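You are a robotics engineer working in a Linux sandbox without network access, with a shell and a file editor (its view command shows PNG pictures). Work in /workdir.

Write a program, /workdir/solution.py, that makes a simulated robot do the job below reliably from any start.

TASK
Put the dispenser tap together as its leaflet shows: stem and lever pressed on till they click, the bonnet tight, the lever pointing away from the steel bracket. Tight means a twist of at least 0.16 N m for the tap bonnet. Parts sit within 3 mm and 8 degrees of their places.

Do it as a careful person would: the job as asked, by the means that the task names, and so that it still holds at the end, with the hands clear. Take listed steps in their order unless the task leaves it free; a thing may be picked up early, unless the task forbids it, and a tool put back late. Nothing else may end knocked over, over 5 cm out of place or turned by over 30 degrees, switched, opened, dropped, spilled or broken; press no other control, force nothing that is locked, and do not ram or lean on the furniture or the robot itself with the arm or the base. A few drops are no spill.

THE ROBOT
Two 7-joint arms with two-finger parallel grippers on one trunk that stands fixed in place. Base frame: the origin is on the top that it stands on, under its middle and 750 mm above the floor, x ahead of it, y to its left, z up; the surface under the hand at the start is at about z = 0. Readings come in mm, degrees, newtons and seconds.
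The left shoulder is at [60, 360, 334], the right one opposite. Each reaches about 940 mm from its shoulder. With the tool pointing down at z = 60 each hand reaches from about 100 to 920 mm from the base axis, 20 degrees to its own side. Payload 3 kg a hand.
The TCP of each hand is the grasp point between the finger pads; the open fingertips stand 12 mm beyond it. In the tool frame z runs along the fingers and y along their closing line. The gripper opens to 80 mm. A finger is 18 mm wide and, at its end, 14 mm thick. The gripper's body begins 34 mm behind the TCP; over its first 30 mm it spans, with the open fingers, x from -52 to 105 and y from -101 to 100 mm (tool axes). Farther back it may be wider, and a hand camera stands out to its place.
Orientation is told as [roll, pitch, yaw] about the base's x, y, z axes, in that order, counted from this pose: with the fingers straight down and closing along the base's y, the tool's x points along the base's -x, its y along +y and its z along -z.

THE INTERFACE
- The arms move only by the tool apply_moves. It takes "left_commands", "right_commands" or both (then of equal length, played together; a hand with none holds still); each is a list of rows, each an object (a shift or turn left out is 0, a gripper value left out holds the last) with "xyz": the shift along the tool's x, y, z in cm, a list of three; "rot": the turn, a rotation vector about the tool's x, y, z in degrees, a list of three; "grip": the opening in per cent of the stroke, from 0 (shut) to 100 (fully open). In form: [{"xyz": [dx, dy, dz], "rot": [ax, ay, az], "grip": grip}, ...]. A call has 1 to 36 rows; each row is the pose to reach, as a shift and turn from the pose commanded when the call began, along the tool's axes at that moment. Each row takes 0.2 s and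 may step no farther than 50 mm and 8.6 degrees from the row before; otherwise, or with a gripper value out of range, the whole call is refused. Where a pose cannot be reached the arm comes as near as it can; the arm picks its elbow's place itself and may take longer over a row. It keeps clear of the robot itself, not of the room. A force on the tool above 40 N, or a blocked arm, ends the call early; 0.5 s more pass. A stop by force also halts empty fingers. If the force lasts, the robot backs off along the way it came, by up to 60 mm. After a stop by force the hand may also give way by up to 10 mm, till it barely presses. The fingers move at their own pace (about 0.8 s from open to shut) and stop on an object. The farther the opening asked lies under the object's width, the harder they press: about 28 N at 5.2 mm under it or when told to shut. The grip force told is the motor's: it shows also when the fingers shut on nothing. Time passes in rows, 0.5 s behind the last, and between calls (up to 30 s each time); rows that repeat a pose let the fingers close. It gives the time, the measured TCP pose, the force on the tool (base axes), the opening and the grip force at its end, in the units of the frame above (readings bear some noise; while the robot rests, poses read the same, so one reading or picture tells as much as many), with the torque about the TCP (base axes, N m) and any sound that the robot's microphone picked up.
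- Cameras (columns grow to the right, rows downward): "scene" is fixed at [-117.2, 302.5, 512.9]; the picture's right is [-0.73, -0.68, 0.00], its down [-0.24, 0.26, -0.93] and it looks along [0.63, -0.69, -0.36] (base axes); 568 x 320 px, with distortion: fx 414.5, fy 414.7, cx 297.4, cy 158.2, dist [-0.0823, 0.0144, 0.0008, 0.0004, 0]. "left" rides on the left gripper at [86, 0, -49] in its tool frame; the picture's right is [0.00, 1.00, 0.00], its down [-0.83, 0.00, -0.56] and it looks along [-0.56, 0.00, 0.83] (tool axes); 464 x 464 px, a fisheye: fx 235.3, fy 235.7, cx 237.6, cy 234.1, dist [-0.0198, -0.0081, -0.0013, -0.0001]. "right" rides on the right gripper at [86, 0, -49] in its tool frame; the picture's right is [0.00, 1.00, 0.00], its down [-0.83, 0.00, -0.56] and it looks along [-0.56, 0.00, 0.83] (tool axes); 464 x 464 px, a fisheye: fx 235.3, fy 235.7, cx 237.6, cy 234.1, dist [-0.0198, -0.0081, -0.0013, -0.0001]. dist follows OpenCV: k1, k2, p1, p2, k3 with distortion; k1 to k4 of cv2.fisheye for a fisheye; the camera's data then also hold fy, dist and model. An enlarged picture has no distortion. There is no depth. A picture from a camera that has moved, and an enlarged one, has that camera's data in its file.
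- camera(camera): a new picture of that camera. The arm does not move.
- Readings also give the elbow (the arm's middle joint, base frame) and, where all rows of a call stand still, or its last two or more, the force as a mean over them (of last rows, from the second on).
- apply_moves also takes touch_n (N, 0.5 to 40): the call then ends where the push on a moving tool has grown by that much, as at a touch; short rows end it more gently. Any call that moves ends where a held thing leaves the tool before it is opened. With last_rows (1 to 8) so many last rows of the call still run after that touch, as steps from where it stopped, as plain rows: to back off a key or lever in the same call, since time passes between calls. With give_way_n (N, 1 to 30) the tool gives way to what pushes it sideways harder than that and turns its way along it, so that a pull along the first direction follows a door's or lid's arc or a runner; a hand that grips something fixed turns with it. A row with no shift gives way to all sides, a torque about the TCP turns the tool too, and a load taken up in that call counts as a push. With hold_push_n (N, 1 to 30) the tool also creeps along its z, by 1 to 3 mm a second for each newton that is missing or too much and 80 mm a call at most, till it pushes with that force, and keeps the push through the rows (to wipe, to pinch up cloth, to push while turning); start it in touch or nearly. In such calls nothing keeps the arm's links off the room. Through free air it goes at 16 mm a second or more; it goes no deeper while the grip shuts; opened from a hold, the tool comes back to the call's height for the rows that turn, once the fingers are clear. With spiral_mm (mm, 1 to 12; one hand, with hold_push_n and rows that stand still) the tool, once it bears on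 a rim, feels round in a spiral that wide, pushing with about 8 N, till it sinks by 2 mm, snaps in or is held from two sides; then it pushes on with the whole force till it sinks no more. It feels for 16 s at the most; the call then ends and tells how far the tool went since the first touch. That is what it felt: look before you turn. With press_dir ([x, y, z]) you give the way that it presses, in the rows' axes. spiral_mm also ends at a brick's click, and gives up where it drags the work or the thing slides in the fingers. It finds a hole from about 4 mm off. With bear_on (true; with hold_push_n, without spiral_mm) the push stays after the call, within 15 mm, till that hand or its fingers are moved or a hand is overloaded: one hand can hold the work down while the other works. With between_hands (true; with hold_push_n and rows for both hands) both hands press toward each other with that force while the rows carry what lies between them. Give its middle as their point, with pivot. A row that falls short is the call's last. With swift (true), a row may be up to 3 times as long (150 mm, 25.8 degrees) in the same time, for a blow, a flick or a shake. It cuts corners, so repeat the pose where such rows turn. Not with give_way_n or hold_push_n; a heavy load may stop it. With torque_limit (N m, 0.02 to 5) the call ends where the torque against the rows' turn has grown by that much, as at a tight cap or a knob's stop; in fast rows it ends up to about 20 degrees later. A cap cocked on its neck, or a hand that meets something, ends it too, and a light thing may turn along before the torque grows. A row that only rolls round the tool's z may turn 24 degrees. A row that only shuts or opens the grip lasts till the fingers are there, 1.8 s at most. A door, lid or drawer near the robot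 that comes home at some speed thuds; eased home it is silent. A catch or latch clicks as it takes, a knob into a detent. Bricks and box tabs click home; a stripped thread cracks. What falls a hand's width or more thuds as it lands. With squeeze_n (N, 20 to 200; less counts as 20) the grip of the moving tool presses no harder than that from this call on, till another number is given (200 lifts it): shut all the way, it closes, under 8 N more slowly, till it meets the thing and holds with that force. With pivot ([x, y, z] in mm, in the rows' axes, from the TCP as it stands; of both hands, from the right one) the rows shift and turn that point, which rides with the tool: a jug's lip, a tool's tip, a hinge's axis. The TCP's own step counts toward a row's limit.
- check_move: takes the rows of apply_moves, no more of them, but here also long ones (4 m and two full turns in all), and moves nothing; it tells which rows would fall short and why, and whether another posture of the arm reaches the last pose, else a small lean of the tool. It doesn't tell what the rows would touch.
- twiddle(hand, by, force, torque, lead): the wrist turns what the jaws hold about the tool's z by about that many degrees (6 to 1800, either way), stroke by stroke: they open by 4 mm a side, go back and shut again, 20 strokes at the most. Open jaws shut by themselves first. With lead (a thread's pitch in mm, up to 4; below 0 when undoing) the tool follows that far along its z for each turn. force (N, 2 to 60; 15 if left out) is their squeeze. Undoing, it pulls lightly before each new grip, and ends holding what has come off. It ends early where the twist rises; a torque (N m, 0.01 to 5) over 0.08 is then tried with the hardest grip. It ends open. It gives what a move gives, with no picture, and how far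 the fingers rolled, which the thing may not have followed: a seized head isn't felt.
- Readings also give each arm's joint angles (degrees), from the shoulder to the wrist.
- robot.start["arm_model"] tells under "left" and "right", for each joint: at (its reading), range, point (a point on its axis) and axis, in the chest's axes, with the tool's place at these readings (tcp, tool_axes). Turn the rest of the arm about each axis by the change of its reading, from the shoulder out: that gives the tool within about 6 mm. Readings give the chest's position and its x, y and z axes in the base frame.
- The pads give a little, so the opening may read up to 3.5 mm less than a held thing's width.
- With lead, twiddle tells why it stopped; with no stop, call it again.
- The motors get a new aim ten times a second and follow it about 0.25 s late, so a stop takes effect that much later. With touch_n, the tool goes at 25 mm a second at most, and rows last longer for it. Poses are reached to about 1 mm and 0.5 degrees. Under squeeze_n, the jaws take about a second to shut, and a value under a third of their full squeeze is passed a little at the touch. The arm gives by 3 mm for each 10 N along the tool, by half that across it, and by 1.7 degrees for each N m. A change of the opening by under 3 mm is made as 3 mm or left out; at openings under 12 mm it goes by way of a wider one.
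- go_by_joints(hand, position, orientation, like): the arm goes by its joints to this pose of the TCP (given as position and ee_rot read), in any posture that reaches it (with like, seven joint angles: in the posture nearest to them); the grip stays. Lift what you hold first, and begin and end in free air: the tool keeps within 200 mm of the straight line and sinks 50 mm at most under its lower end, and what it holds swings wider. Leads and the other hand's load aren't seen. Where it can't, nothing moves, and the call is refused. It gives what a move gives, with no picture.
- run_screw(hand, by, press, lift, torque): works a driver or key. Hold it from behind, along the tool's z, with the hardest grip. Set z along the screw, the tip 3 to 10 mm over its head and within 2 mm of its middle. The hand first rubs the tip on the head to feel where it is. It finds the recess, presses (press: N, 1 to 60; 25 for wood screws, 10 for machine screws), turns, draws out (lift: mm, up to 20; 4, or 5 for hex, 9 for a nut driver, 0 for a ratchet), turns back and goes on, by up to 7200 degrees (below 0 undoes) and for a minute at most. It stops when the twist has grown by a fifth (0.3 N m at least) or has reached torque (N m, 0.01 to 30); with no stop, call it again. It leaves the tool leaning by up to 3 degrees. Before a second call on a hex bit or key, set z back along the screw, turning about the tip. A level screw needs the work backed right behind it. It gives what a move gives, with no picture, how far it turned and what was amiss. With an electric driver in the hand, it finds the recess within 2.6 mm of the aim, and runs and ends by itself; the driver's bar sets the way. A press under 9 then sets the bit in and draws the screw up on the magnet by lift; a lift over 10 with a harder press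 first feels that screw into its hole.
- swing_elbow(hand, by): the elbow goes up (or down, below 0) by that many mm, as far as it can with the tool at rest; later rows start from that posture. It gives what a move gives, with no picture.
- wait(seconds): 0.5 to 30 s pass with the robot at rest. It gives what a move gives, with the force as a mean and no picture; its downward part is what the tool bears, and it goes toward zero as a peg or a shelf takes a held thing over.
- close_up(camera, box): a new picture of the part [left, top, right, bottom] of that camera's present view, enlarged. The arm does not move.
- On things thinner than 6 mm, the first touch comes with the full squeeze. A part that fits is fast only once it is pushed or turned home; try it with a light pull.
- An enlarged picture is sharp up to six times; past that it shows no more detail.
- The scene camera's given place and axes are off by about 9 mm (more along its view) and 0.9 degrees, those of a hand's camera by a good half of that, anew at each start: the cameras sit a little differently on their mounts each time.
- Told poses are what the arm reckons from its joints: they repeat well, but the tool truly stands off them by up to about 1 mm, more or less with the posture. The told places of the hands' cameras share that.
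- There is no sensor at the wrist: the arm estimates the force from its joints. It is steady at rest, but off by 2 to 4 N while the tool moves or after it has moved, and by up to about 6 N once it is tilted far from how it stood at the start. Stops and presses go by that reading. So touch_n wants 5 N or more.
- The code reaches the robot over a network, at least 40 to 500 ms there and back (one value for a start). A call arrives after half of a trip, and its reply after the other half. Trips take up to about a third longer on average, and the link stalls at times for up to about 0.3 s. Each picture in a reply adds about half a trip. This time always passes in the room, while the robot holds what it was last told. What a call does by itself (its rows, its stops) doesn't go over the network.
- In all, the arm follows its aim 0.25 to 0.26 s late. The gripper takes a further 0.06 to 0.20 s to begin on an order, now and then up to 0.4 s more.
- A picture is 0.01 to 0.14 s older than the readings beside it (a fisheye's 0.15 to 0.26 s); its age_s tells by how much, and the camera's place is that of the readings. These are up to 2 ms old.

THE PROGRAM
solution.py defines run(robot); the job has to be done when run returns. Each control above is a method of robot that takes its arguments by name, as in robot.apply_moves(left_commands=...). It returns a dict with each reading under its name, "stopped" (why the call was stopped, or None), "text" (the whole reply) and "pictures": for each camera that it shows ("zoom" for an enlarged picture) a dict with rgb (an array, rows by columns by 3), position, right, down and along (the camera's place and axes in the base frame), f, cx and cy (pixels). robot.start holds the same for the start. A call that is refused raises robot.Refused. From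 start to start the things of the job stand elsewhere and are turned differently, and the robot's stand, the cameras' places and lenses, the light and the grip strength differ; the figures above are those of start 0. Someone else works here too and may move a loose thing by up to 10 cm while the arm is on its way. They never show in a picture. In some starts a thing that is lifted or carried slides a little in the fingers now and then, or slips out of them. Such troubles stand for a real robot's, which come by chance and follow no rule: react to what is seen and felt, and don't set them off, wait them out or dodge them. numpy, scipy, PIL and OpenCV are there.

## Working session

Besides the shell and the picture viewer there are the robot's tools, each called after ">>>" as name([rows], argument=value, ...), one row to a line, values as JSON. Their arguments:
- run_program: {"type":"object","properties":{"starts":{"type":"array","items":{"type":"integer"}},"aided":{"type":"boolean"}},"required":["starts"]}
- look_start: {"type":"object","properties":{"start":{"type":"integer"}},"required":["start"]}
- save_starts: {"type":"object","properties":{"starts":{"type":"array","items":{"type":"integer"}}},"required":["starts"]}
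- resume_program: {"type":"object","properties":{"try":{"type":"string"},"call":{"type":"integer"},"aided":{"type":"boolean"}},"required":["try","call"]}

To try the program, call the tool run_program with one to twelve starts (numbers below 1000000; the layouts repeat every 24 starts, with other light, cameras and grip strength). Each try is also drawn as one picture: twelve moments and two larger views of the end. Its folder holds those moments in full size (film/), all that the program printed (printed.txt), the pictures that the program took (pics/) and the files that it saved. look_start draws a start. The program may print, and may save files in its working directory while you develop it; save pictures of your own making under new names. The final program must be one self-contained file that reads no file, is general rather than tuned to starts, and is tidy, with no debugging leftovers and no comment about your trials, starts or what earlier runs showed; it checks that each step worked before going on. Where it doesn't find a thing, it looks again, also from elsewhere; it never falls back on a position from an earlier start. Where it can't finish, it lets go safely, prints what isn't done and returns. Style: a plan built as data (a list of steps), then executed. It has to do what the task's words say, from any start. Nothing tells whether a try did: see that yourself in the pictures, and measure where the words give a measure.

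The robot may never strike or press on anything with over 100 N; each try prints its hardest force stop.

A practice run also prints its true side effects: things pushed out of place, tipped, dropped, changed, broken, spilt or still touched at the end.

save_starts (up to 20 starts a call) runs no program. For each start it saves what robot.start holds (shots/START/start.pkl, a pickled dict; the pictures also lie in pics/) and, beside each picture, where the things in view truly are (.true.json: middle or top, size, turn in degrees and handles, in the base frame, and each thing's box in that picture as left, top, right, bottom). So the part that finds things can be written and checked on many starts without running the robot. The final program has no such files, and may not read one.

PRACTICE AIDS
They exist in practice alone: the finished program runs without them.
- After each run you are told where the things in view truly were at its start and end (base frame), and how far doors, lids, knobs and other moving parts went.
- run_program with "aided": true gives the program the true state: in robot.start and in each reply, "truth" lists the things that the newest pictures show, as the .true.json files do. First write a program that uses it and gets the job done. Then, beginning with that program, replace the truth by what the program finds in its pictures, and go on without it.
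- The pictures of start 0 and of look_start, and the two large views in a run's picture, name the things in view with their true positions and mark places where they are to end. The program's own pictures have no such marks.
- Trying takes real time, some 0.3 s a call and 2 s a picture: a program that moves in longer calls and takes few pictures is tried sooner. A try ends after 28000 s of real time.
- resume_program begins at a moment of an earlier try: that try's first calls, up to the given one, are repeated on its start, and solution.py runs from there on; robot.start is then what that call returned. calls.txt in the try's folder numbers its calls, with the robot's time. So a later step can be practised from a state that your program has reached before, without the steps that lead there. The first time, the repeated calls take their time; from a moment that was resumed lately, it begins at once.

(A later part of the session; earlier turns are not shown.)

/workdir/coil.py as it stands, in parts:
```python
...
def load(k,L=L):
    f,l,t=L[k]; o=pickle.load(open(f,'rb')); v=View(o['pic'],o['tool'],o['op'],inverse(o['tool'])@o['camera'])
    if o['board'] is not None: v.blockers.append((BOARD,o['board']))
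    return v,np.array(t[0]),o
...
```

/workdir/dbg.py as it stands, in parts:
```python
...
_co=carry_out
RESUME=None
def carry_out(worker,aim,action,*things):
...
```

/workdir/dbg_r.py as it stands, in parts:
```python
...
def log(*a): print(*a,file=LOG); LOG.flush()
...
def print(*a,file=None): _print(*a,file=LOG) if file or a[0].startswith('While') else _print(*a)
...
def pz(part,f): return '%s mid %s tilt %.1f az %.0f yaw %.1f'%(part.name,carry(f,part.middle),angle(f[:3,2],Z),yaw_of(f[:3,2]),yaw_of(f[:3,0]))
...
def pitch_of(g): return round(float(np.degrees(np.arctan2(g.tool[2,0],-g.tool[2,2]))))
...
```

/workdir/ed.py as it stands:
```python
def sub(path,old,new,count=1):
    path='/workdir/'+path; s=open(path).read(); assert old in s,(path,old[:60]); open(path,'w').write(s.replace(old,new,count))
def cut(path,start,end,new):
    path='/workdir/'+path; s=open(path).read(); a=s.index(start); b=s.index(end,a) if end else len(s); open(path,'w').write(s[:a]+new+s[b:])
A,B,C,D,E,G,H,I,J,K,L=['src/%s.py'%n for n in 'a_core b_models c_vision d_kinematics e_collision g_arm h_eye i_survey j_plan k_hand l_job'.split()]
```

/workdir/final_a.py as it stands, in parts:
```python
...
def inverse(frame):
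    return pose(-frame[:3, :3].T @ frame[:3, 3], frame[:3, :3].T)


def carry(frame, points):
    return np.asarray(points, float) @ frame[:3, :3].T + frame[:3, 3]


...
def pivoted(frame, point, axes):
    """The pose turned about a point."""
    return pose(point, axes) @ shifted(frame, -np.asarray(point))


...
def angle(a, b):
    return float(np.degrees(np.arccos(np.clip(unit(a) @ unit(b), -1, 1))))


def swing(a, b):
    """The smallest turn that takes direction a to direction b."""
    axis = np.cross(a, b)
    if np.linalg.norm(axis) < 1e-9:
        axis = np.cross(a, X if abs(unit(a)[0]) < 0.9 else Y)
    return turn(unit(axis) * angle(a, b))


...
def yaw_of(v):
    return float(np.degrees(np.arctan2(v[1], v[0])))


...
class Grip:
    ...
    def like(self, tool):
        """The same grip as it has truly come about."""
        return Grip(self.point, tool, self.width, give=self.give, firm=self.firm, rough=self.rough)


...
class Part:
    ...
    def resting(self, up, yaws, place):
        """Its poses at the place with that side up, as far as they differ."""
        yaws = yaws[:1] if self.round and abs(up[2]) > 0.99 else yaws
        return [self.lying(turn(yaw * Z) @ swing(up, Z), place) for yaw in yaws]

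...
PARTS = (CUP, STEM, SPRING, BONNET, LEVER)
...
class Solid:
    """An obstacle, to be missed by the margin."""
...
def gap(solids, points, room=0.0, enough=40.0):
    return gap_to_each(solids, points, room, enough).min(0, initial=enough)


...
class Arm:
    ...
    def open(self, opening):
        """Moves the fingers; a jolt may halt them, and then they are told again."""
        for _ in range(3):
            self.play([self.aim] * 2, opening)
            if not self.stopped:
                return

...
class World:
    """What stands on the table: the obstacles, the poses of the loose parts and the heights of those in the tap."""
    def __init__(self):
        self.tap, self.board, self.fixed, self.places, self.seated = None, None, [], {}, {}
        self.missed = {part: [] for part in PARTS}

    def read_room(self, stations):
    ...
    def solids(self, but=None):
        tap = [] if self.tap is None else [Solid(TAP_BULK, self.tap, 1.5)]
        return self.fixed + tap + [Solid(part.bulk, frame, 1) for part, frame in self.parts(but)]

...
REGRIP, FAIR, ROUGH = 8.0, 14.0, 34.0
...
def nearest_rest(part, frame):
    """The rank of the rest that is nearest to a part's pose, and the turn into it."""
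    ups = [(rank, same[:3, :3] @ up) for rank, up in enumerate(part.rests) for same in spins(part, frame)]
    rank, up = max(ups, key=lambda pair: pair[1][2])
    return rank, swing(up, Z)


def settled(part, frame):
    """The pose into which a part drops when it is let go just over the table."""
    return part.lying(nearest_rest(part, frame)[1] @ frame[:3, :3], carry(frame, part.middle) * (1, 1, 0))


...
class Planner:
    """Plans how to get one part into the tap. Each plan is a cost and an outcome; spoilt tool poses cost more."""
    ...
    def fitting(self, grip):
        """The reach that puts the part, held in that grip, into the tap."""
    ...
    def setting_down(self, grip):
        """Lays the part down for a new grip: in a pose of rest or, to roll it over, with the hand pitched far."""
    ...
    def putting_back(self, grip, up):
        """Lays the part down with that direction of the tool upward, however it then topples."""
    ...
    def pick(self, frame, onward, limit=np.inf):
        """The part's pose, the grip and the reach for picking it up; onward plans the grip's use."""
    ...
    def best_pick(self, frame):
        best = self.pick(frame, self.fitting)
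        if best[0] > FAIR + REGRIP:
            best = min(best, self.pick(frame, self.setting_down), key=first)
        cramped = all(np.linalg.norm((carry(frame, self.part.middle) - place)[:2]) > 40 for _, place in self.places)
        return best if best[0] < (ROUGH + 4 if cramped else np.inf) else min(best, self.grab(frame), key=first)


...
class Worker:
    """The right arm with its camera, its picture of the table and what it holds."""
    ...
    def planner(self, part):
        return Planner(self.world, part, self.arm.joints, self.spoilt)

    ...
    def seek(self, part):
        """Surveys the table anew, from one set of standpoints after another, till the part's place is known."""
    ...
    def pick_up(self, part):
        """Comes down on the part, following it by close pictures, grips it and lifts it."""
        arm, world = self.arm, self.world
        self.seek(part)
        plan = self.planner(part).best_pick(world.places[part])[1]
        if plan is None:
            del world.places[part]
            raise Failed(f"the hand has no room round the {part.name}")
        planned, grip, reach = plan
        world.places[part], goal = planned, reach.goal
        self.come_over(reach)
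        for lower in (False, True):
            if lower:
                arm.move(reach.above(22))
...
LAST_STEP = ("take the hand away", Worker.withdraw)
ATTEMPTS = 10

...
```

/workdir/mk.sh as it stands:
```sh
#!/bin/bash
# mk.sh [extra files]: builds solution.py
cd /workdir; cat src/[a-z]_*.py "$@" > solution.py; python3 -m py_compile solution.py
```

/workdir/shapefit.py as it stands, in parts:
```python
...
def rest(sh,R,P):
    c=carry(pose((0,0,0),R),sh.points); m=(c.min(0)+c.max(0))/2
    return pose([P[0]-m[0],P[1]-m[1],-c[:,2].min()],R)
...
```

```bash
cd /workdir && python3 - <<'EOF'
import glob,cv2,numpy as np
fs=sorted(glob.glob('runs/045_start149/pics/*_zoom.png'),key=lambda f:int(f.split('/')[-1].split('_')[0]))
n=lambda f:int(f.split('/')[-1].split('_')[0])
fs=[f for f in fs if 570<n(f)<790]
print([n(f) for f in fs])
ims=[]
for f in fs[:45]:
    im=cv2.imread(f).astype(np.float32); im=(255*np.clip(im/np.percentile(im,99.5),0,1)**0.7).astype(np.uint8)
    im=cv2.resize(im,(170,170),interpolation=cv2.INTER_AREA); cv2.putText(im,str(n(f)),(3,14),0,0.5,(0,255,255),1); ims.append(im)
while len(ims)%9: ims.append(np.zeros_like(ims[0]))
cv2.imwrite('v/m1.png',np.vstack([np.hstack(ims[i:i+9]) for i in range(0,len(ims),9)]))
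EOF
sed -n 1,240p src/j_plan.py
```

```text
[571, 572, 573, 574, 575, 576, 584, 592, 593, 594, 595, 596, 597, 600, 601, 602, 603, 604, 605, 609, 610, 611, 612, 613, 614, 623, 625, 630, 638, 649, 651, 656, 675, 691, 701, 703, 708, 722, 733, 735, 741, 745, 756, 759, 764, 768, 778, 781, 786]


# ---------------------------------------------------------------- planning grips and ways

HOVER, TRAVEL_GAP, TAP_LEVEL, UPRIGHT = 45.0, 18.0, 45.0, 4.0
# Costs: of setting a part down to grip it anew, of a plan that is good enough to look no further, and of a rough grip.
REGRIP, FAIR, ROUGH = 8.0, 14.0, 34.0
NOTHING = (np.inf, None)


def dearer(plan, by):
    return plan[0] + by, plan[1]


def cheapest(options, price, slack=0.0):
    """The best, give or take the slack, of rising (least cost, option) pairs; price gives further cost and outcome."""
    best = NOTHING
    for least, option in options:
        if least + slack >= best[0]:
            break
        further, result = price(option)
        if least + further < best[0]:
            best = (least + further, result)
    return best


def joint_cost(path, near=None):
    """For each posture, a cost for being near a joint's limit, and far from the other posture."""
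    ease = np.minimum(np.minimum(joint_room(path), 171 - path[:, 3]), 20)
    change = 0 if near is None else np.maximum(abs(path - near).max(1) - 60, 0) / 60
    return np.where(ease > 3.5, 25 / np.maximum(ease, 1) - 1.25, np.inf) + change


def room_cost(solids, path):
    room = np.minimum(links_gaps(solids, path).min(0), 25)
    return np.where(room > 0, 30 / (np.maximum(room, 0) + 5) - 1, np.inf)


def posture_for(solids, tools, near):
    """The cost of the handiest posture from which the arm can follow the tool poses, and that posture."""
    found = postures(tools[-1], 5)
    found = found[joint_cost(found) < np.inf]
    if not len(found):
        return NOTHING
    costs = joint_cost(found, near) + room_cost(solids, found)

    def price(index):
        path = np.vstack([found[index], *follow(found[index], tools[-2::-1])])
        strain = joint_cost(path) + room_cost(solids, path)
        return strain.max() - strain[0] + max(abs(np.diff(path, axis=0)).max(initial=0) - 8, 0), path[-1]

    return cheapest([(costs[i], i) for i in np.argsort(costs)[:18:3]], price, 0.7)


class Reach:
    """A way for the hand to come down to a pose: against which direction, from which height and posture, how far open.

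    lean is a turn that the hand starts with and gives up as it comes down.
    """

    def __init__(self, goal, up, hover, joints, opening, lean=np.zeros(3)):
        self.goal, self.up, self.hover, self.joints, self.opening = goal, up, hover, joints, opening
        self.way = np.r_[up, lean / hover]

    def above(self, height):
        return nudged(self.goal, self.way * height)

    def height_of(self, tool):
        return (tool - self.goal)[:3, 3] @ self.up


def descent(tool, up, heights):
    return [shifted(tool, up * height) for height in heights]


def way_in(solids, tool, ups, hover, width, passing, give):
    """The cost, goal, direction and opening for bringing the hand to the pose, short by up to give where it must be.

    width is the opening on the part, passing the least that gets past it.
    """
    for play in (10, 5):
        opening = min(passing + play, 80)
        closing = np.linspace(width, opening, int((opening - width) / 24) + 2)
        lifts = np.linspace(0, give, 13)
        lifts = lifts[HAND_CORNERS.gaps(solids, descent(tool, ups[0], lifts), opening, 1) >= SLIT]
        goals = (shifted(tool, ups[0] * lift) for lift in lifts)
        goal = next((g for g in goals if FINE_HAND.gaps(solids, [g], closing, 1).min() >= SLIT), None)
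        if goal is None or opening < passing + 4:
            continue
        heights = hover * np.array([0.1, 0.22, 0.4, 0.65, 1])
        rooms = [(FINE_HAND.gaps(solids, descent(goal, up, heights), opening, 4), up) for up in ups]
        rooms = [(gaps.min() + gaps[-1] / 4 - 1, up) for gaps, up in rooms if gaps.min() >= SLIT]
        room, up = max(rooms, key=first, default=(-9, None))
        if room > (2 if play > 5 else -9):
            return (10 - play) / 3 + 1.5 * (4 - room) + 2 * (goal - tool)[2, 3] / give, (goal, up, opening)
    return NOTHING


def spins(part, frame):
    """The poses that are the same to a part."""
    if not part.round:
        return frame[None]
    sides = [frame, frame @ pose(Z * 12, DOWN)] if part is SPRING else [frame]
    upright = abs(frame[2, 2]) > 0.995
    return np.array([spun(side, yaw_of(side[0 if upright else 2, :3]) + by)
                     for side in sides for by in np.arange(0, 360, 7.5 if upright else 15)])


def nearest_rest(part, frame):
    """The rank of the rest that is nearest to a part's pose, and the turn into it."""
    ups = [(rank, same[:3, :3] @ up) for rank, up in enumerate(part.rests) for same in spins(part, frame)]
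    rank, up = max(ups, key=lambda pair: pair[1][2])
    return rank, swing(up, Z)


def settled(part, frame):
    """The pose into which a part drops when it is let go just over the table."""
    return part.lying(nearest_rest(part, frame)[1] @ frame[:3, :3], carry(frame, part.middle) * (1, 1, 0))


def holds(frames, grip):
    """Those of a lying part's poses in which the grip comes from above, and a cost for the hand's slant in each."""
    rises = np.clip(frames[:, 2, :3] @ grip.tool[:3, :3], -1, 1)
    lean, skew = np.degrees(np.arccos(-rises[:, 2])), np.degrees(np.arcsin(abs(rises[:, 1])))
    fit_ = (lean < 62) & (skew < 42)
    return frames[fit_], (lean / 20 + skew / 8)[fit_]


def free_places(solids, tap, near):
    """A few places on the bare table with room round them for the fingers and the hand, each with a cost."""
    places = box(np.arange(220, 521, 15), tap[1, 3] + np.arange(-270, 166, 15), [0])
    low, high = (gap(solids, places[:, None] + height * Z, enough=room) for height, room in ((10, 70), (55, 125)))
    costs = (-low / 8 - high / 10 + np.maximum(340 - np.linalg.norm((places - SHOULDER)[:, :2], axis=1), 0) / 20
             + np.linalg.norm(places - near, axis=1) / 200)
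    found = []
    for index in np.argsort(costs):
        if low[index] > 36 and len(found) < 6 and all(np.linalg.norm(places[index] - p) > 55 for _, p in found):
            found.append((costs[index], places[index]))
    return [(cost - found[0][0], place) for cost, place in found]


def roomy(solids, options):
    """Of (cost, tool pose, opening, option) rows, the costs and options that leave the hand room, cheapest first."""
    options = sorted(options, key=first)
    for start in range(0, len(options), 200):
        some = options[start:start + 200]
        for hand in (HAND_CORNERS, COARSE_HAND):
            if some:
                _, tools, openings, _ = zip(*some)
                some = list(itertools.compress(some, hand.gaps(solids, tools, openings, 1) >= SLIT))
        yield from ((cost, option) for cost, _, _, option in some)


def pinched(local, more=0.0, deeper=0.0):
    """For rows of points in the tool's frame, how far either way those reach that lie between pads so much larger."""
    x, y, z = np.moveaxis(local, -1, 0)
    between_pads = np.maximum(np.maximum(abs(x) - 8.7, z - deeper - 11.8), (abs(x) + z - deeper - 18.2) * 0.7) < more
    return np.array([np.where(between_pads, side * y, -40).max(1) for side in (-1, 1)])


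def rough_grips(solids, part, frame):
    """Ways to take a cramped part anyhow, found by drawing hand poses ever closer round the best so far.

    A draw is the hand's yaw, skew and pitch and the place of its pads; one finger may sweep the part along.
    The part must not grow wider toward the pads' edges, or it would squirt out.
    """
    points, middle = carry(frame, part.skin), carry(frame, part.middle)
    sweep_cost = 0.8 if points[:, 2].min() > 1.5 or middle[2] > 13 else 0.15 if part.round else 0.4

    def rate(draws):
        yaws = about(2, np.radians(draws[:, 0]))
        tools = np.tile(np.eye(4), (len(draws), 1, 1))
        tools[:, :3, :3] = yaws @ about(0, np.radians(draws[:, 1])) @ about(1, np.radians(draws[:, 2])) @ DOWN
        tools[:, :3, 3] = middle + (yaws @ draws[:, 3:, None])[..., 0] - 7 * tools[:, :3, 2]
        local = (points - tools[:, None, :3, 3]) @ tools[:, :3, :3]
        inner, sides, outer = (pinched(local, more) for more in (-2.5, 0, 2))
        width, sweep = sides.sum(0), (sides[1] - sides[0]) / 2
        opening = 2 * pinched(local, 3, 30).max(0) + 5.5
        room = np.minimum(COARSE_HAND.gaps(solids, tools, np.minimum(opening, 80), 3),
                          COARSE_HAND.gaps(solids, tools, np.maximum(width, 0), 3))
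        jam = gap(solids, points[::4] + 2 * Z - (sweep[:, None] * tools[:, :3, 1] * (1, 1, 0))[:, None], enough=0)
        taper = (np.minimum(outer - inner, 6) + (outer - inner) / 10).sum(0)
        cost = (5 * taper + np.maximum(5 - width, 0) + abs(sweep) * sweep_cost - jam
                + abs(draws[:, 1:4]) @ (0.3, 0.05, 0.2)
                + (3 - room) + 8 * np.maximum(SLIT + 0.7 - room, 0) + 15 * np.maximum(opening - 81, 0))
        return cost, tools, width, sweep

    chance, found = np.random.default_rng(0), []
    for yaw, pitch in itertools.product(range(0, 360, 30), (-30, 30)):
        best = np.array([yaw, 0, pitch, 0, 0, 0]) + chance.normal(size=(80, 6)) * (12, 4, 16, 5, 10, 3)
        for _ in range(16):
            spread = 2 * np.cov(best.T) + 0.05 * np.eye(6)
            draws = np.vstack([best[:10], chance.multivariate_normal(best.mean(0), spread, 70)])
            cost, tools, widths, sweeps = rate(draws)
            best, index = draws[np.argsort(cost)[:14]], cost.argmin()
        own = inverse(frame) @ tools[index]
        grip = Grip(carry(own, (0, sweeps[index], 7)), own, max(widths[index], 5), give=1.5, rough=True)
        found.append((cost[index], (grip, tools[index])))
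    return sorted((option for option in found if option[0] < 60), key=first)


class Planner:
    """Plans how to get one part into the tap. Each plan is a cost and an outcome; spoilt tool poses cost more."""

    def __init__(self, world, part, near, spoilt):
        self.world, self.part, self.near, self.spoilt = world, part, near, spoilt
        self.solids = world.solids(but=part)
        self.fitting, self.setting_down = map(functools.cache, (self.fitting, self.setting_down))
        self.places = free_places(self.solids[1:], world.tap, tool_at(near)[:3, 3])
        self.rests = [(cost + 3 * rank, frame, self.going_on(frame, rank)) for cost, place in self.places
                      for rank, up in enumerate(part.rests) for frame in part.resting(up, range(0, 360, 30), place)]

    def reach(self, tool, ups, hover, width, passing, give):
        cost, way = way_in(self.solids, tool, ups, hover, width, passing, give)
        if way is None:
            return NOTHING
        goal, up, opening = way
        hover = max(hover - (goal - tool)[2, 3], 20)
        strain, joints = posture_for(self.solids, descent(goal, up, np.linspace(hover, 0, 4)), self.near)
        alike = [np.linalg.norm(difference(goal, other) / (12, 12, 12, 25, 25, 25)) < 1 for other in self.spoilt]
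        return cost + strain + 8 * sum(alike), Reach(goal, up, hover, joints, opening)

    def on_table(self, frame, grip, tool, give):
        """The reach for a lying part: from straight above or along the fingers, if possible with the part in sight."""
        ups = [unit(Z - tool[:3, 1] * tool[2, 1]), -tool[:3, 2]]
        ups = [Z] if frame[2, 3] > TAP_LEVEL else ups if angle(*ups) > 8 else ups[:1]
        tools = [t for up in ups for t in descent(tool, up, range(0, 25, 4))]
        local = carry_each(np.array([inverse(t) @ frame for t in tools]), self.part.skin)
        passing = 2 * abs(local[(abs(local[..., 0]) < 11) & (local[..., 2] < 13.5), 1]).max(initial=0)
        eye, points = carry(shifted(tool, 30 * ups[0]), MOUNT[:3, 3]), carry(frame, self.part.skin[::8])
        hidden = np.any([solid.shape.hides(eye, points) for solid in self.solids[1:]], axis=0).mean()
        plan = self.reach(tool, ups, HOVER, grip.width, max(passing, grip.width), give)
        return dearer(plan, 8 * hidden * (frame[2, 3] < TAP_LEVEL))

    def at_tap(self, tools, hover, width, give):
        """The reach for the handiest of some tool poses over the tap."""
        costs = [joint_cost(postures(tool, 8), self.near).min(initial=np.inf) for tool in tools]
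        return cheapest([(costs[i], i) for i in np.argsort(costs)],
                        lambda i: dearer(self.reach(tools[i], [Z], hover, width, width, give), -costs[i]), 3)
```

View /workdir/v/m1.png

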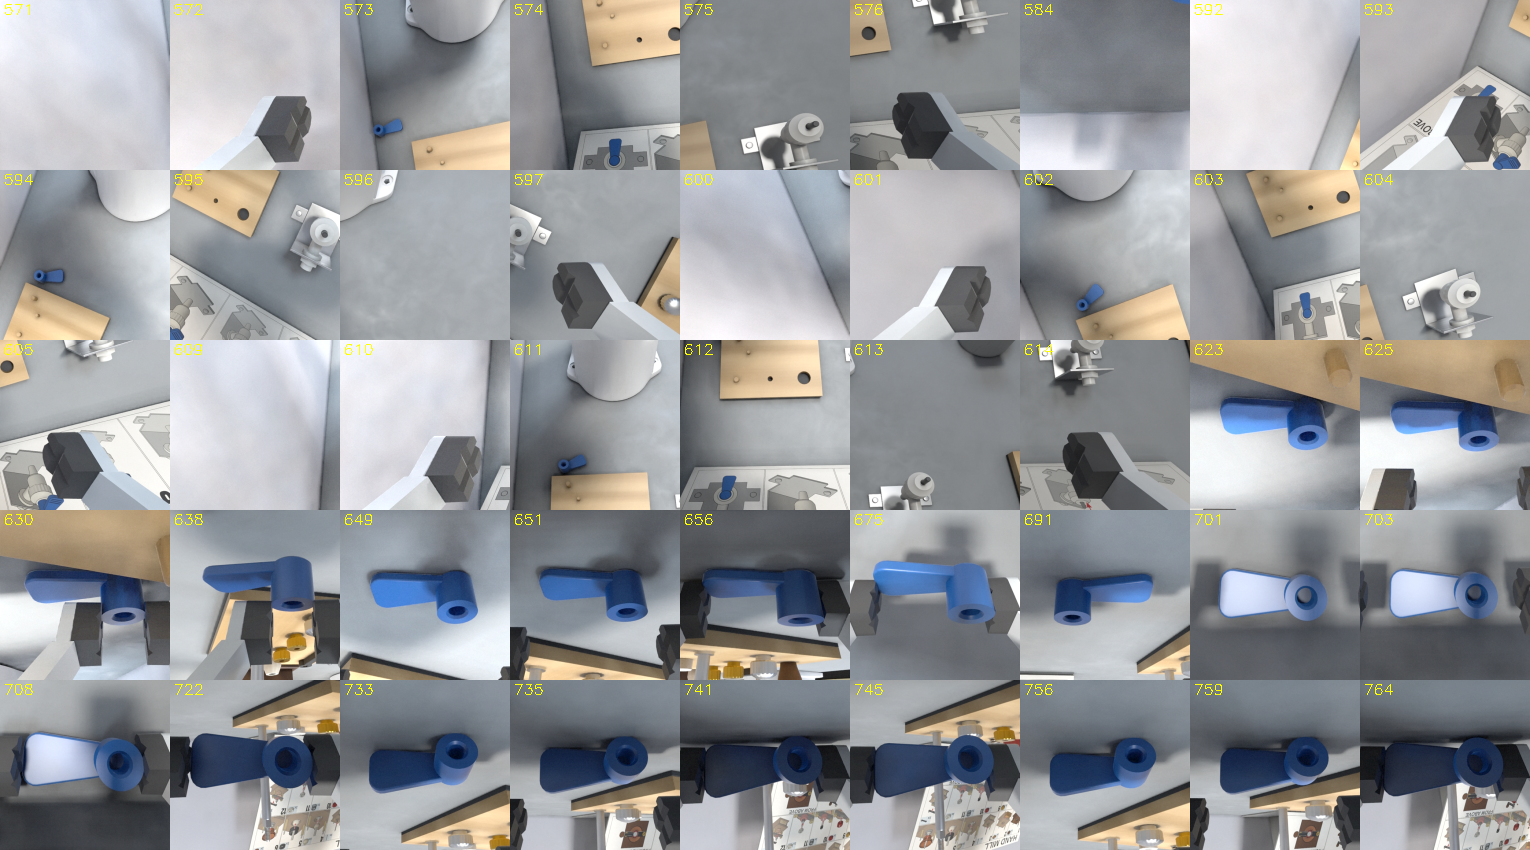

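```bash
cd /workdir && sed -n '264,291p;332,410p' src/j_plan.py; awk '$1>=640 && $1<=715 {printf "%s:%s ", $1, substr($4,1,2)}' runs/045_start149/calls.txt; python3 - <<'EOF'
import json,glob
for n in (623,638,649,675,691,701,722,733,745,756,768,778):
    d=json.load(open('runs/045_start149/pics/%03d_zoom.json'%n)); print(n,[round(x) for x in d['position']],[round(x,2) for x in d['along']])
EOF
```

```text
            return (joint_cost(path) + room_cost(self.solids, path)).max(), reach

        def price(joints):
            tools = [spun(tool_at(joints), by) for by in np.linspace(0, stroke, 11)]
            if FINE_HAND.gaps(self.solids, tools, width, 1).min() < SLIT:
                return NOTHING
            return min((leaned(joints, yaw) for yaw in range(0, 360, 60)), key=first)

        starts = postures(pose(self.world.in_tap(height + 12)[:3, 3], DOWN), 3)
        starts[:, 6] = JOINT_RANGE[6].mean() - stroke / 3
        costs = joint_cost(starts, self.near) + room_cost(self.solids, starts)
        return cheapest([(costs[i], starts[i]) for i in np.argsort(costs)[:30:2]], price)

    def going_on(self, frame, rank):
        """A function that gives the cost of going on from a pose of rest."""
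        return functools.cache(lambda: min(self.pick(frame, self.fitting, FAIR)[0], 30 + 10 * rank))

    def laying(self, grip, rests, give):
        """The reach for the best of some (cost, pose, cost of going on) in which to lay the part down."""
        def price(option):
            frame, onward = option
            cost, reach = self.on_table(frame, grip, frame @ grip.tool, give)
            return NOTHING if cost == np.inf else (cost + onward(), reach)

        options = [(REGRIP + cost, shifted(frame @ grip.tool, give * Z), grip.width + 5, (frame, onward))
                   for cost, frame, onward in rests]
        return cheapest(itertools.islice(roomy(self.solids, options), 80), price, FAIR)

    def grab(self, frame):
        """The same for a rough grip."""
        def price(option):
            grip, tool = option
            cost, reach = self.on_table(frame, grip, tool, grip.give)
            return ROUGH + cost, (frame, grip, reach)

        return cheapest(rough_grips(self.solids, self.part, frame), price, ROUGH + 4)

    def best_pick(self, frame):
        best = self.pick(frame, self.fitting)
        if best[0] > FAIR + REGRIP:
            best = min(best, self.pick(frame, self.setting_down), key=first)
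        cramped = all(np.linalg.norm((carry(frame, self.part.middle) - place)[:2]) > 40 for _, place in self.places)
        return best if best[0] < (ROUGH + 4 if cramped else np.inf) else min(best, self.grab(frame), key=first)


def route(solids, start, goal, opening, load, chance):
    """Postures that lead from one to the other while the arm, and the points of its load, keep clear.

    Toward an end that is close to a solid, less room is asked from that solid. No stop on the way has the upper arm
    upright, as the robot then shares the turn between its first and third joint in its own way.
    """
    def gaps(path):
        tools, least = tool_at(path), links_gaps(solids, path) + 10
        points = np.concatenate([COARSE_HAND.at(tools, opening), carry_each(tools, load)], axis=1)
        room = np.r_[COARSE_HAND.room, np.zeros(len(load))]
        least[:-1] = np.minimum(least[:-1], gap_to_each(solids, points, room, TRAVEL_GAP))
        return least

    def farthest(a, b):
        """The last posture on the way from a to b up to which all is clear."""
        path = np.linspace(a, b, int(abs(b - a).max() / 2) + 2)
        apart = np.linalg.norm(tool_at(path)[:, None, :3, 3] - tool_at(ends)[:, :3, 3], axis=2)
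        grown = np.maximum(abs(path[:, None] - ends).max(2) / 4, apart / 10)
        needed = np.minimum((slack[:, None] + grown).min(2), TRAVEL_GAP)
        for k in range(1, len(path), 8):
            blocked = np.flatnonzero((gaps(path[k:k + 8]) < needed[:, k:k + 8]).any(0))
            if len(blocked):
                return path[k + blocked[0] - 1]
        return b

    def grow(tree, target):
        way = min(tree, key=lambda way: np.linalg.norm((way[-1] - target) * (1, 1, 1, 1, 0.6, 0.6, 0.4)))
        reached = farthest(way[-1], target)
        if reached is not target:
            reached = way[-1] + 0.8 * (reached - way[-1])
        if abs(reached[1]) < UPRIGHT and reached is not start and reached is not goal:
            return way
        tree.append(way + [reached])
        return tree[-1]

    ends = np.array([start, goal])
    slack = np.minimum(gaps(ends) - 1.5, 8)
    trees = [[start]], [[goal]]
    ways = [start], grow(trees[1], start)
    for count in range(1500):
        if ways[0][-1] is ways[1][-1]:
            way, steps = ways[0] + ways[1][-2::-1], [start]
            while steps[-1] is not goal:
                after = next(i for i, posture in enumerate(way) if posture is steps[-1]) + 1
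                steps.append(next((p for p in way[:after:-1] if farthest(steps[-1], p) is p), way[after]))
            stops = [p for a, b in zip(steps, steps[1:]) for p in np.linspace(a, b, int(abs(b - a).max() / 45) + 2)[1:]]
            return [posture for posture in stops[:-1] if abs(posture[1]) >= UPRIGHT] + [goal]
        side = count % 2
        via = ends[side] + chance.uniform() ** 2 * (ends[1 - side] - ends[side])
        via += chance.normal(0, min(10 + count / 6, 60), 7)
        if count % 4 < 2:
            via = trees[side][chance.integers(len(trees[side]))][-1]
            via, = follow(via, [shifted(tool_at(via), chance.normal((-25, 25, 50), 45))])
        way = grow(trees[side], np.clip(via, JOINT_RANGE[:, 0] + 6, JOINT_RANGE[:, 1] - 6))
        ways = (way, grow(trees[1 - side], way[-1]))[::1 - 2 * side]
    raise Failed("there is no clear way for the arm")
640:go 641:go 642:go 643:go 644:go 645:ap 646:cl 647:ap 648:cl 649:ap 650:ap 651:ap 652:ap 653:cl 654:ap 655:go 656:go 657:go 658:go 659:go 660:go 661:go 662:go 663:go 664:go 665:ap 666:cl 667:ap 668:ap 669:ap 670:ap 671:ap 672:ap 673:ap 674:ap 675:go 676:ap 677:cl 678:ap 679:cl 680:ap 681:ap 682:ap 683:ap 684:cl 685:ap 686:go 687:ap 688:cl 689:ap 690:ap 691:ap 692:ap 693:ap 694:ap 695:ap 696:ap 697:go 698:ap 699:cl 700:ap 701:cl 702:ap 703:ap 704:ap 705:ap 706:cl 707:ap 708:go 709:ap 710:cl 711:ap 712:ap 713:ap 714:ap 715:ap 623 [361, -400, 98] [-0.65, -0.35, -0.67]
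638 [454, -203, 99] [-0.3, 0.68, -0.67]
649 [480, -186, 81] [-0.41, 0.64, -0.65]
675 [271, -90, 154] [0.18, 0.04, -0.98]
691 [158, -113, 61] [0.88, 0.17, -0.44]
701 [277, -90, 154] [0.26, 0.06, -0.96]
722 [157, -140, 56] [0.82, 0.4, -0.41]
733 [165, -142, 60] [0.79, 0.43, -0.44]
745 [201, -149, 57] [0.75, 0.52, -0.41]
756 [201, -148, 60] [0.75, 0.5, -0.44]
768 [168, -145, 55] [0.78, 0.48, -0.41]
778 [169, -146, 60] [0.76, 0.48, -0.43]
```

```bash
cd /workdir && cp dbg.py dbg_r.py && cat >> dbg_r.py <<'EOF'
PLAN=PLAN[:2]; LAST_STEP=("stop",lambda w:None)
EOF
./mk.sh dbg_r.py
```

```text
(no output)
```

>>> resume_program(try="045_start149", call=1, aided=true)

```text
start 149: the program ran to its end; ended at 18 s after 36 calls; force stops 0; side effects: none; picture: runs/046_start149/film.png
truly, at the start (base frame, mm): seal cup middle [221.0, -234.0, 10.0], turned 31.0 degrees; tap spring middle [404.0, -395.0, 20.0], turned -43.0 degrees; valve stem middle [460.0, -273.0, 6.0], turned -112.0 degrees; tap bonnet middle [336.0, -285.0, 10.0], turned 108.0 degrees; blue tap lever middle [253.0, -473.0, 6.0], turned 115.0 degrees; tap parts board middle [348.0, -395.0, 13.0], turned -90.0 degrees; mill spindle middle [403.0, 5.0, 68.0], turned -90.0 degrees; dispenser tap leaflet middle [607.0, -305.0, 133.0], turned -90.0 degrees; spring collar middle [403.0, 59.0, 18.0], turned -90.0 degrees; mill spring middle [403.0, 113.0, 20.0], turned -90.0 degrees; domed nut middle [346.0, 2.0, 23.0], turned -90.0 degrees; thumb nut middle [346.0, 56.0, 21.0], turned -90.0 degrees; grind ring middle [406.0, 167.0, 21.0], turned -90.0 degrees; hand mill leaflet middle [642.0, 330.0, 133.0], turned -90.0 degrees
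truly, at the end (base frame, mm): seal cup middle [221.0, -234.0, 10.0], turned 31.0 degrees; tap spring middle [404.0, -395.0, 20.0], turned -43.0 degrees; valve stem middle [460.0, -273.0, 6.0], turned -112.0 degrees; tap bonnet middle [336.0, -285.0, 10.0], turned 108.0 degrees; blue tap lever middle [253.0, -473.0, 6.0], turned 115.0 degrees; dispenser tap leaflet middle [607.0, -305.0, 133.0], turned -90.0 degrees; tap parts board middle [348.0, -395.0, 13.0], turned -90.0 degrees; hand mill leaflet middle [642.0, 330.0, 133.0], turned -90.0 degrees; mill case middle [333.0, 300.0, 69.0], turned -90.0 degrees; grind ring middle [406.0, 167.0, 21.0], turned -90.0 degrees; mill spring middle [403.0, 113.0, 20.0], turned -90.0 degrees; cone burr middle [342.0, 165.0, 23.0], turned -90.0 degrees; mill spindle middle [403.0, 5.0, 68.0], turned -90.0 degrees; thumb nut middle [346.0, 109.0, 21.0], turned -90.0 degrees; spring collar middle [403.0, 59.0, 18.0], turned -90.0 degrees; ring burr middle [423.0, 455.0, 9.0], turned -90.0 degrees
The tap is assembled.
```

```bash
cd /workdir && ls runs/046_start149/*.pkl && python3 - <<'EOF'
import pickle,glob
f=sorted(glob.glob('runs/046_start149/state*.pkl'),key=lambda f:int(f.split('state')[-1][:-4]))[-1]
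d=pickle.load(open(f,'rb')); d['places']={}; d['seated']={'seal cup':46,'stem':57,'spring':68,'bonnet':63.3}; d['clicked']=['stem']
pickle.dump(d,open('s149.pkl','wb'))
EOF
cat >> dbg.py <<'EOF'
_ld=Worker.lay_down
def _lay(self,plan):
    if plan is not None:
        f=plan.goal@inverse(self.grip.tool); log('LAYPLAN',pz(self.part,f),'up',f[2,:3].round(2).tolist(),'rest',nearest_rest(self.part,f)[0],'lean %.0f'%angle(plan.goal[:3,2],-Z),'pitch',pitch_of(self.grip),'firm',self.grip.firm,self.grip.rough)
    return _ld(self,plan)
Worker.lay_down=_lay
EOF
cp dbg.py dbg_r.py && sed -i "s#^RESUME=None#RESUME=('/workdir/s149.pkl',8)#" dbg_r.py && echo "ATTEMPTS=1" >> dbg_r.py && ./mk.sh dbg_r.py
```

```text
runs/046_start149/state0.pkl
runs/046_start149/state3.pkl
runs/046_start149/state34.pkl
```

>>> resume_program(try="045_start149", call=696, aided=true)

```text
start 149: the program ran to its end; ended at 1294 s after 84 calls; force stops 1, the hardest at 40 N; side effects: none; picture: runs/047_start149/film.png
truly, at the start (base frame, mm): seal cup middle [221.0, -234.0, 10.0], turned 31.0 degrees; tap spring middle [404.0, -395.0, 20.0], turned -43.0 degrees; valve stem middle [460.0, -273.0, 6.0], turned -112.0 degrees; tap bonnet middle [336.0, -285.0, 10.0], turned 108.0 degrees; blue tap lever middle [253.0, -473.0, 6.0], turned 115.0 degrees; tap parts board middle [348.0, -395.0, 13.0], turned -90.0 degrees; mill spindle middle [403.0, 5.0, 68.0], turned -90.0 degrees; dispenser tap leaflet middle [607.0, -305.0, 133.0], turned -90.0 degrees; spring collar middle [403.0, 59.0, 18.0], turned -90.0 degrees; mill spring middle [403.0, 113.0, 20.0], turned -90.0 degrees; domed nut middle [346.0, 2.0, 23.0], turned -90.0 degrees; thumb nut middle [346.0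, 56.0, 21.0], turned -90.0 degrees; grind ring middle [406.0, 167.0, 21.0], turned -90.0 degrees; hand mill leaflet middle [642.0, 330.0, 133.0], turned -90.0 degrees
truly, at the end (base frame, mm): tap spring middle [340.0, -215.0, 74.0], turned -9.0 degrees; valve stem middle [338.0, -214.0, 77.0], turned -125.0 degrees; tap bonnet middle [338.0, -215.0, 73.0], turned 65.0 degrees; blue tap lever middle [264.0, -218.0, 6.0], turned 135.0 degrees; tap parts board middle [348.0, -395.0, 13.0], turned -90.0 degrees; dispenser tap leaflet middle [607.0, -305.0, 133.0], turned -90.0 degrees; hand mill leaflet middle [642.0, 330.0, 133.0], turned -90.0 degrees; mill spindle middle [403.0, 5.0, 68.0], turned -90.0 degrees; domed nut middle [346.0, 2.0, 23.0], turned -90.0 degrees; crank knob middle [290.0, 30.0, 29.0], turned -90.0 degrees; mill case middle [333.0, 300.0, 69.0], turned -90.0 degrees; grind ring middle [406.0, 167.0, 21.0], turned -90.0 degrees; mill spring middle [403.0, 113.0, 20.0], turned -90.0 degrees; thumb nut middle [346.0, 56.0, 21.0], turned -90.0 degrees; cone burr middle [342.0, 165.0, 23.0], turned -90.0 degrees; spring collar middle [403.0, 59.0, 18.0], turned -90.0 degrees
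Not done: put the lever on the stem, pointing away from the bracket; press the lever till it clicks
```

```bash
cd /workdir && grep -vE "^#" runs/047_start149/log.txt | cut -c1-200 | sed 's/  */ /g'; grep STOP runs/047_start149/log.txt | cut -c1-200
```

```text
STEP put the lever on the stem, pointing away from the bracket call 0 cpu 1
SURVEY tap [ 337. -214.3 -0.2] board [ 347.2 -394.5 0. ] 
 lever mid [277.5 -95.7 8.6] tilt 90.9 az 38 yaw -51.6 TRUE [279.0, -97.0, 10.0] tilt 90
PICK lever cost 89 point [15.5 0. 14. ] w 48.9 pitch -105 lean 15 goal [280. -93.1 17.3] open 58.9 q [ -22. 21. 58. 158. -104. 20. 95.] 20s
 o0 look lever mid [279.9 -97. 9.7] tilt 89.9 az 39 yaw -51.3 sup 0.75 TRUE [279.0, -97.0, 10.0] tilt 90
 o1 look lever mid [279.1 -97.4 10.7] tilt 90.9 az 40 yaw -50.4 sup 0.66 TRUE [279.0, -97.0, 10.0] tilt 90
 o2 held lever mid [279. -97.3 10.8] tilt 90.4 az 39 yaw -50.5 sup 0.84 point [ 0.2 -0. 8.6] moved [-0. -0. -0.1] [-0.1 -0.5 0.2] TRUE [279.0, -97.0, 10.0] tilt 90
LAYPLAN lever mid [280. -94.3 11.2] tilt 72.9 az 70 yaw -20.1 up [-0.0, -0.96, 0.29] rest 2 lean 32 pitch -105 firm False False
LAY_DOWN call 49
 o3 held lever mid [280.1 -94.3 55.9] tilt 73.0 az 70 yaw -20.1 sup 0.84 point [ 0.2 -0.1 8.7] moved [ 0. -0. 0.1] [-0. -0.1 0.2] TRUE [281.0, -94.0, 55.0] tilt 73
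LET_GO call 63
PICK lever cost 79 point [15.5 0. 14. ] w 48.9 pitch -120 lean 30 goal [280.9 -92.3 16.1] open 58.9 q [ 79. 10. -24. 157. 145. 19. -157.] 28s
 o4 look lever mid [280.5 -91.3 10.7] tilt 90.3 az 69 yaw -20.6 sup 0.70 TRUE [281.0, -91.0, 10.0] tilt 90
 o5 look lever mid [280.5 -90.8 10.7] tilt 90.3 az 69 yaw -20.5 sup 0.78 TRUE [281.0, -91.0, 10.0] tilt 90
 o6 held lever mid [280.2 -90.5 11. ] tilt 89.0 az 71 yaw -19.4 sup 0.84 point [-0.5 0.3 5.6] moved [-0.4 0.3 -0.2] [ 1.3 -1.3 -2.2] TRUE [281.0, -91.0, 10.0] tilt 90
LAYPLAN lever mid [280. -94.3 10.9] tilt 86.8 az 92 yaw 2.1 up [0.04, -1.0, 0.06] rest 2 lean 32 pitch -119 firm False False
LAY_DOWN call 77
While trying to put the lever on the stem, pointing away from the bracket: the lever is not in the fingers
STEP take the hand away call 78 cpu 140
END call 82 cpu 140
#78 t1288 go   [227.9 -71.2 128.4] [40,-10,26,166,124,17,-140] F [-1.4  1.6 -0.6] -0.13 op 0.0 7  dev 4 STOP stopped : the held thing left the tool; the commanded pose is now the  heard: thud
```

```bash
cd /workdir && cat > t32.py <<'EOF'
# offline: cycles till a fallen part can be fitted
import sys,glob,pickle,time,re,numpy as np
import importlib.util
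spec=importlib.util.spec_from_file_location('S',sys.argv[1]); S=importlib.util.module_from_spec(spec); spec.loader.exec_module(S)
np.set_printoptions(suppress=True,precision=0,linewidth=200)
N={p.name:p for p in S.PARTS}; part=N[sys.argv[2]]
states={}
for d in sorted(glob.glob('runs/0[34][0189]_start*')):
    if int(d[5:8])<38: continue
    st=int(d.split('start')[1]); fs=sorted(glob.glob(d+'/state*.pkl'),key=lambda f:int(f.split('state')[-1][:-4]))
    for f in fs:
        s=pickle.load(open(f,'rb'))
        if s['tap'] is not None and len(s['seated'])==S.PARTS.index(part): states[st%24]=s; break
for case in map(int,sys.argv[3].split(',')):
    rng=np.random.default_rng(case); lay=sorted(states)[case%len(states)]; d=states[lay]
    if case==0: d=pickle.load(open('s149.pkl','rb'))
    W=S.World(); W.tap,W.board=d['tap'],d['board']; W.fixed=[S.Solid(c,margin=m) for c,m in d['fixed']]
    W.places={N[k]:f for k,f in d['places'].items() if N[k] is not part}; W.seated={N[k]:h for k,h in d['seated'].items()}
    q=np.array([0,17,17,150,140,-19,0.])
    while True:
        rank=rng.integers(min(1,len(part.rests)-1),len(part.rests))
        frame=part.resting(part.rests[rank],[rng.uniform(0,360)],(rng.uniform(220,480),W.tap[1,3]+rng.uniform(-280,130),0))[0]
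        if S.gap(W.solids()[1:],S.carry(frame,part.skin)[None],enough=30)[0]>6: break
    if case==0: frame=part.resting(-S.Y,[-51.6],(279,-97,0))[0]
    out=[]; t0=time.process_time(); spoilt=[]
    for k in range(7):
        W.places[part]=frame
        if hasattr(W,'taken_from'): W.taken_from[part].append(frame)
        out.append('r%d %s az%.0f'%(S.nearest_rest(part,frame)[0],S.carry(frame,part.middle)[:2],S.yaw_of(frame[:3,2])))
        c,plan=S.Planner(W,part,q,spoilt).best_pick(frame)
        if plan is None: out.append('NOPICK'); break
        same,grip,reach=plan; del W.places[part]; q=reach.joints
        grip=grip.like(S.inverse(same)@S.pivoted(reach.goal,S.carry(same,grip.point),S.swing(reach.goal[:3,1],(same@grip.tool)[:3,1])))
        P=S.Planner(W,part,q,spoilt); cost,fit=P.fitting(grip)
        oc,other=S.NOTHING if cost<S.FAIR+S.REGRIP else P.setting_down(grip)
        if not(fit is None or oc<cost): out.append('FIT'); break
        other=other or P.putting_back(grip,reach.goal[2,:3])[1]
        if other is None: out.append('NOLAY'); break
        out.append('(%s%.0f)'%('g' if grip.rough else '',c)); q=other.joints
        frame=S.settled(part,other.goal@S.inverse(grip.tool))
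    print(case,'L%d'%lay,' '.join(out),'%.0fs'%(time.process_time()-t0),flush=True)
EOF
python3 - <<'EOF'
from ed import *
sub(I,'''        self.missed = {part: [] for part in PARTS}
''','''        self.missed, self.taken_from = ({part: [] for part in PARTS} for _ in range(2))
''')
sub(J,'''        """A function that gives the cost of going on from a pose of rest."""
        return functools.cache(lambda: min(self.pick(frame, self.fitting, FAIR)[0], 30 + 10 * rank))
''','''        """A function that gives the cost of going on from a pose of rest.

        If the part cannot go straight in from there, the pose should be unlike those that it has been taken from.
        """
        alike = sum((1 + frame[:3, 2] @ other[:3, 2]) ** 2 * np.exp(-np.linalg.norm((frame - other)[:3, 3]) / 250)
                    for other in self.world.taken_from[self.part] if abs(frame[2, 2] - other[2, 2]) < 0.5)
        return functools.cache(lambda: min(self.pick(frame, self.fitting, FAIR)[0], 30 + 10 * rank + 5 * alike))
''')
sub(K,'''        self.seek(part)
        plan = self.planner(part).best_pick''','''        self.seek(part)
        world.taken_from[part].append(world.places[part])
        plan = self.planner(part).best_pick''')
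sub(L,'ATTEMPTS = 10','ATTEMPTS = 14')
EOF
./mk.sh; cp solution.py new.py; export OMP_NUM_THREADS=1 OPENBLAS_NUM_THREADS=1; (timeout 560 python3 t32.py final_a.py lever 0,1,2,3,4,5,6,7,8,9 > o_a.txt 2>&1 &) ; timeout 560 python3 t32.py new.py lever 0,1,2,3,4,5,6,7,8,9 > o_b.txt 2>&1; cat o_a.txt; echo; cat o_b.txt
```

```text
0 L0 r2 [279. -97.] az38 (g38) r2 [ 430. -109.] az30 (92) r2 [250. -94.] az10 (84) r2 [250. -94.] az30 (80) r2 [250. -94.] az30 (80) r2 [250. -94.] az30 (80) r2 [250. -94.] az30 (80) 200s
1 L1 r2 [ 257. -206.] az72 (g37) r2 [ 460. -495.] az30 (55) r0 [ 460. -555.] az-132 FIT 53s
2 L2 r3 [ 432. -607.] az-73 (g35) r3 [ 430. -620.] az-61 (g35) r3 [ 430. -620.] az-60 (g35) r3 [ 430. -620.] az-59 (g35) r3 [ 430. -620.] az-53 (g35) r3 [ 430. -620.] az-39 (g35) r3 [ 430. -620.] az-11 (g35) 103s
3 L3 r3 [ 428. -356.] az-95 (g37) r3 [ 430. -210.] az-122 (g35) r3 [ 430. -210.] az-125 (g35) r3 [ 430. -210.] az-130 (g35) r3 [ 430. -210.] az-137 (g35) r3 [ 430. -210.] az-147 (g35) r3 [ 430. -210.] az-157 (g35) 116s

0 L0 r2 [279. -97.] az38 (g38) r2 [ 430. -109.] az-150 (54) r0 [250. -94.] az6 FIT 56s
1 L1 r2 [ 257. -206.] az72 (g37) r2 [ 460. -555.] az-70 (94) r2 [ 460. -495.] az30 (54) r0 [ 460. -555.] az-152 FIT 66s
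2 L2 r3 [ 432. -607.] az-73 (g35) r3 [ 385. -260.] az100 (g37) r3 [ 415. -455.] az29 (107) r2 [ 415. -455.] az-10 (62) r0 [ 430. -560.] az-132 FIT 50s
3 L3 r3 [ 428. -356.] az-95 (g37) r3 [ 430. -210.] az-122 (g35) r3 [ 475. -570.] az-5 (g35) r3 [ 475. -510.] az112 (106) r2 [ 475. -390.] az-10 (86) r2 [ 370. -195.] az50 (90) r2 [ 370. -195.] az130 (94) 91s
4 L4 r3 [ 474. -462.] az4 (128) r2 [ 220. -125.] az170 (59) r0 [ 220. -110.] az-56 FIT 57s
5 L5 r1 [333. -95.] az-6 (g36) r1 [ 220. -184.] az110 (53) r0 [ 220. -124.] az-165 FIT 70s
```

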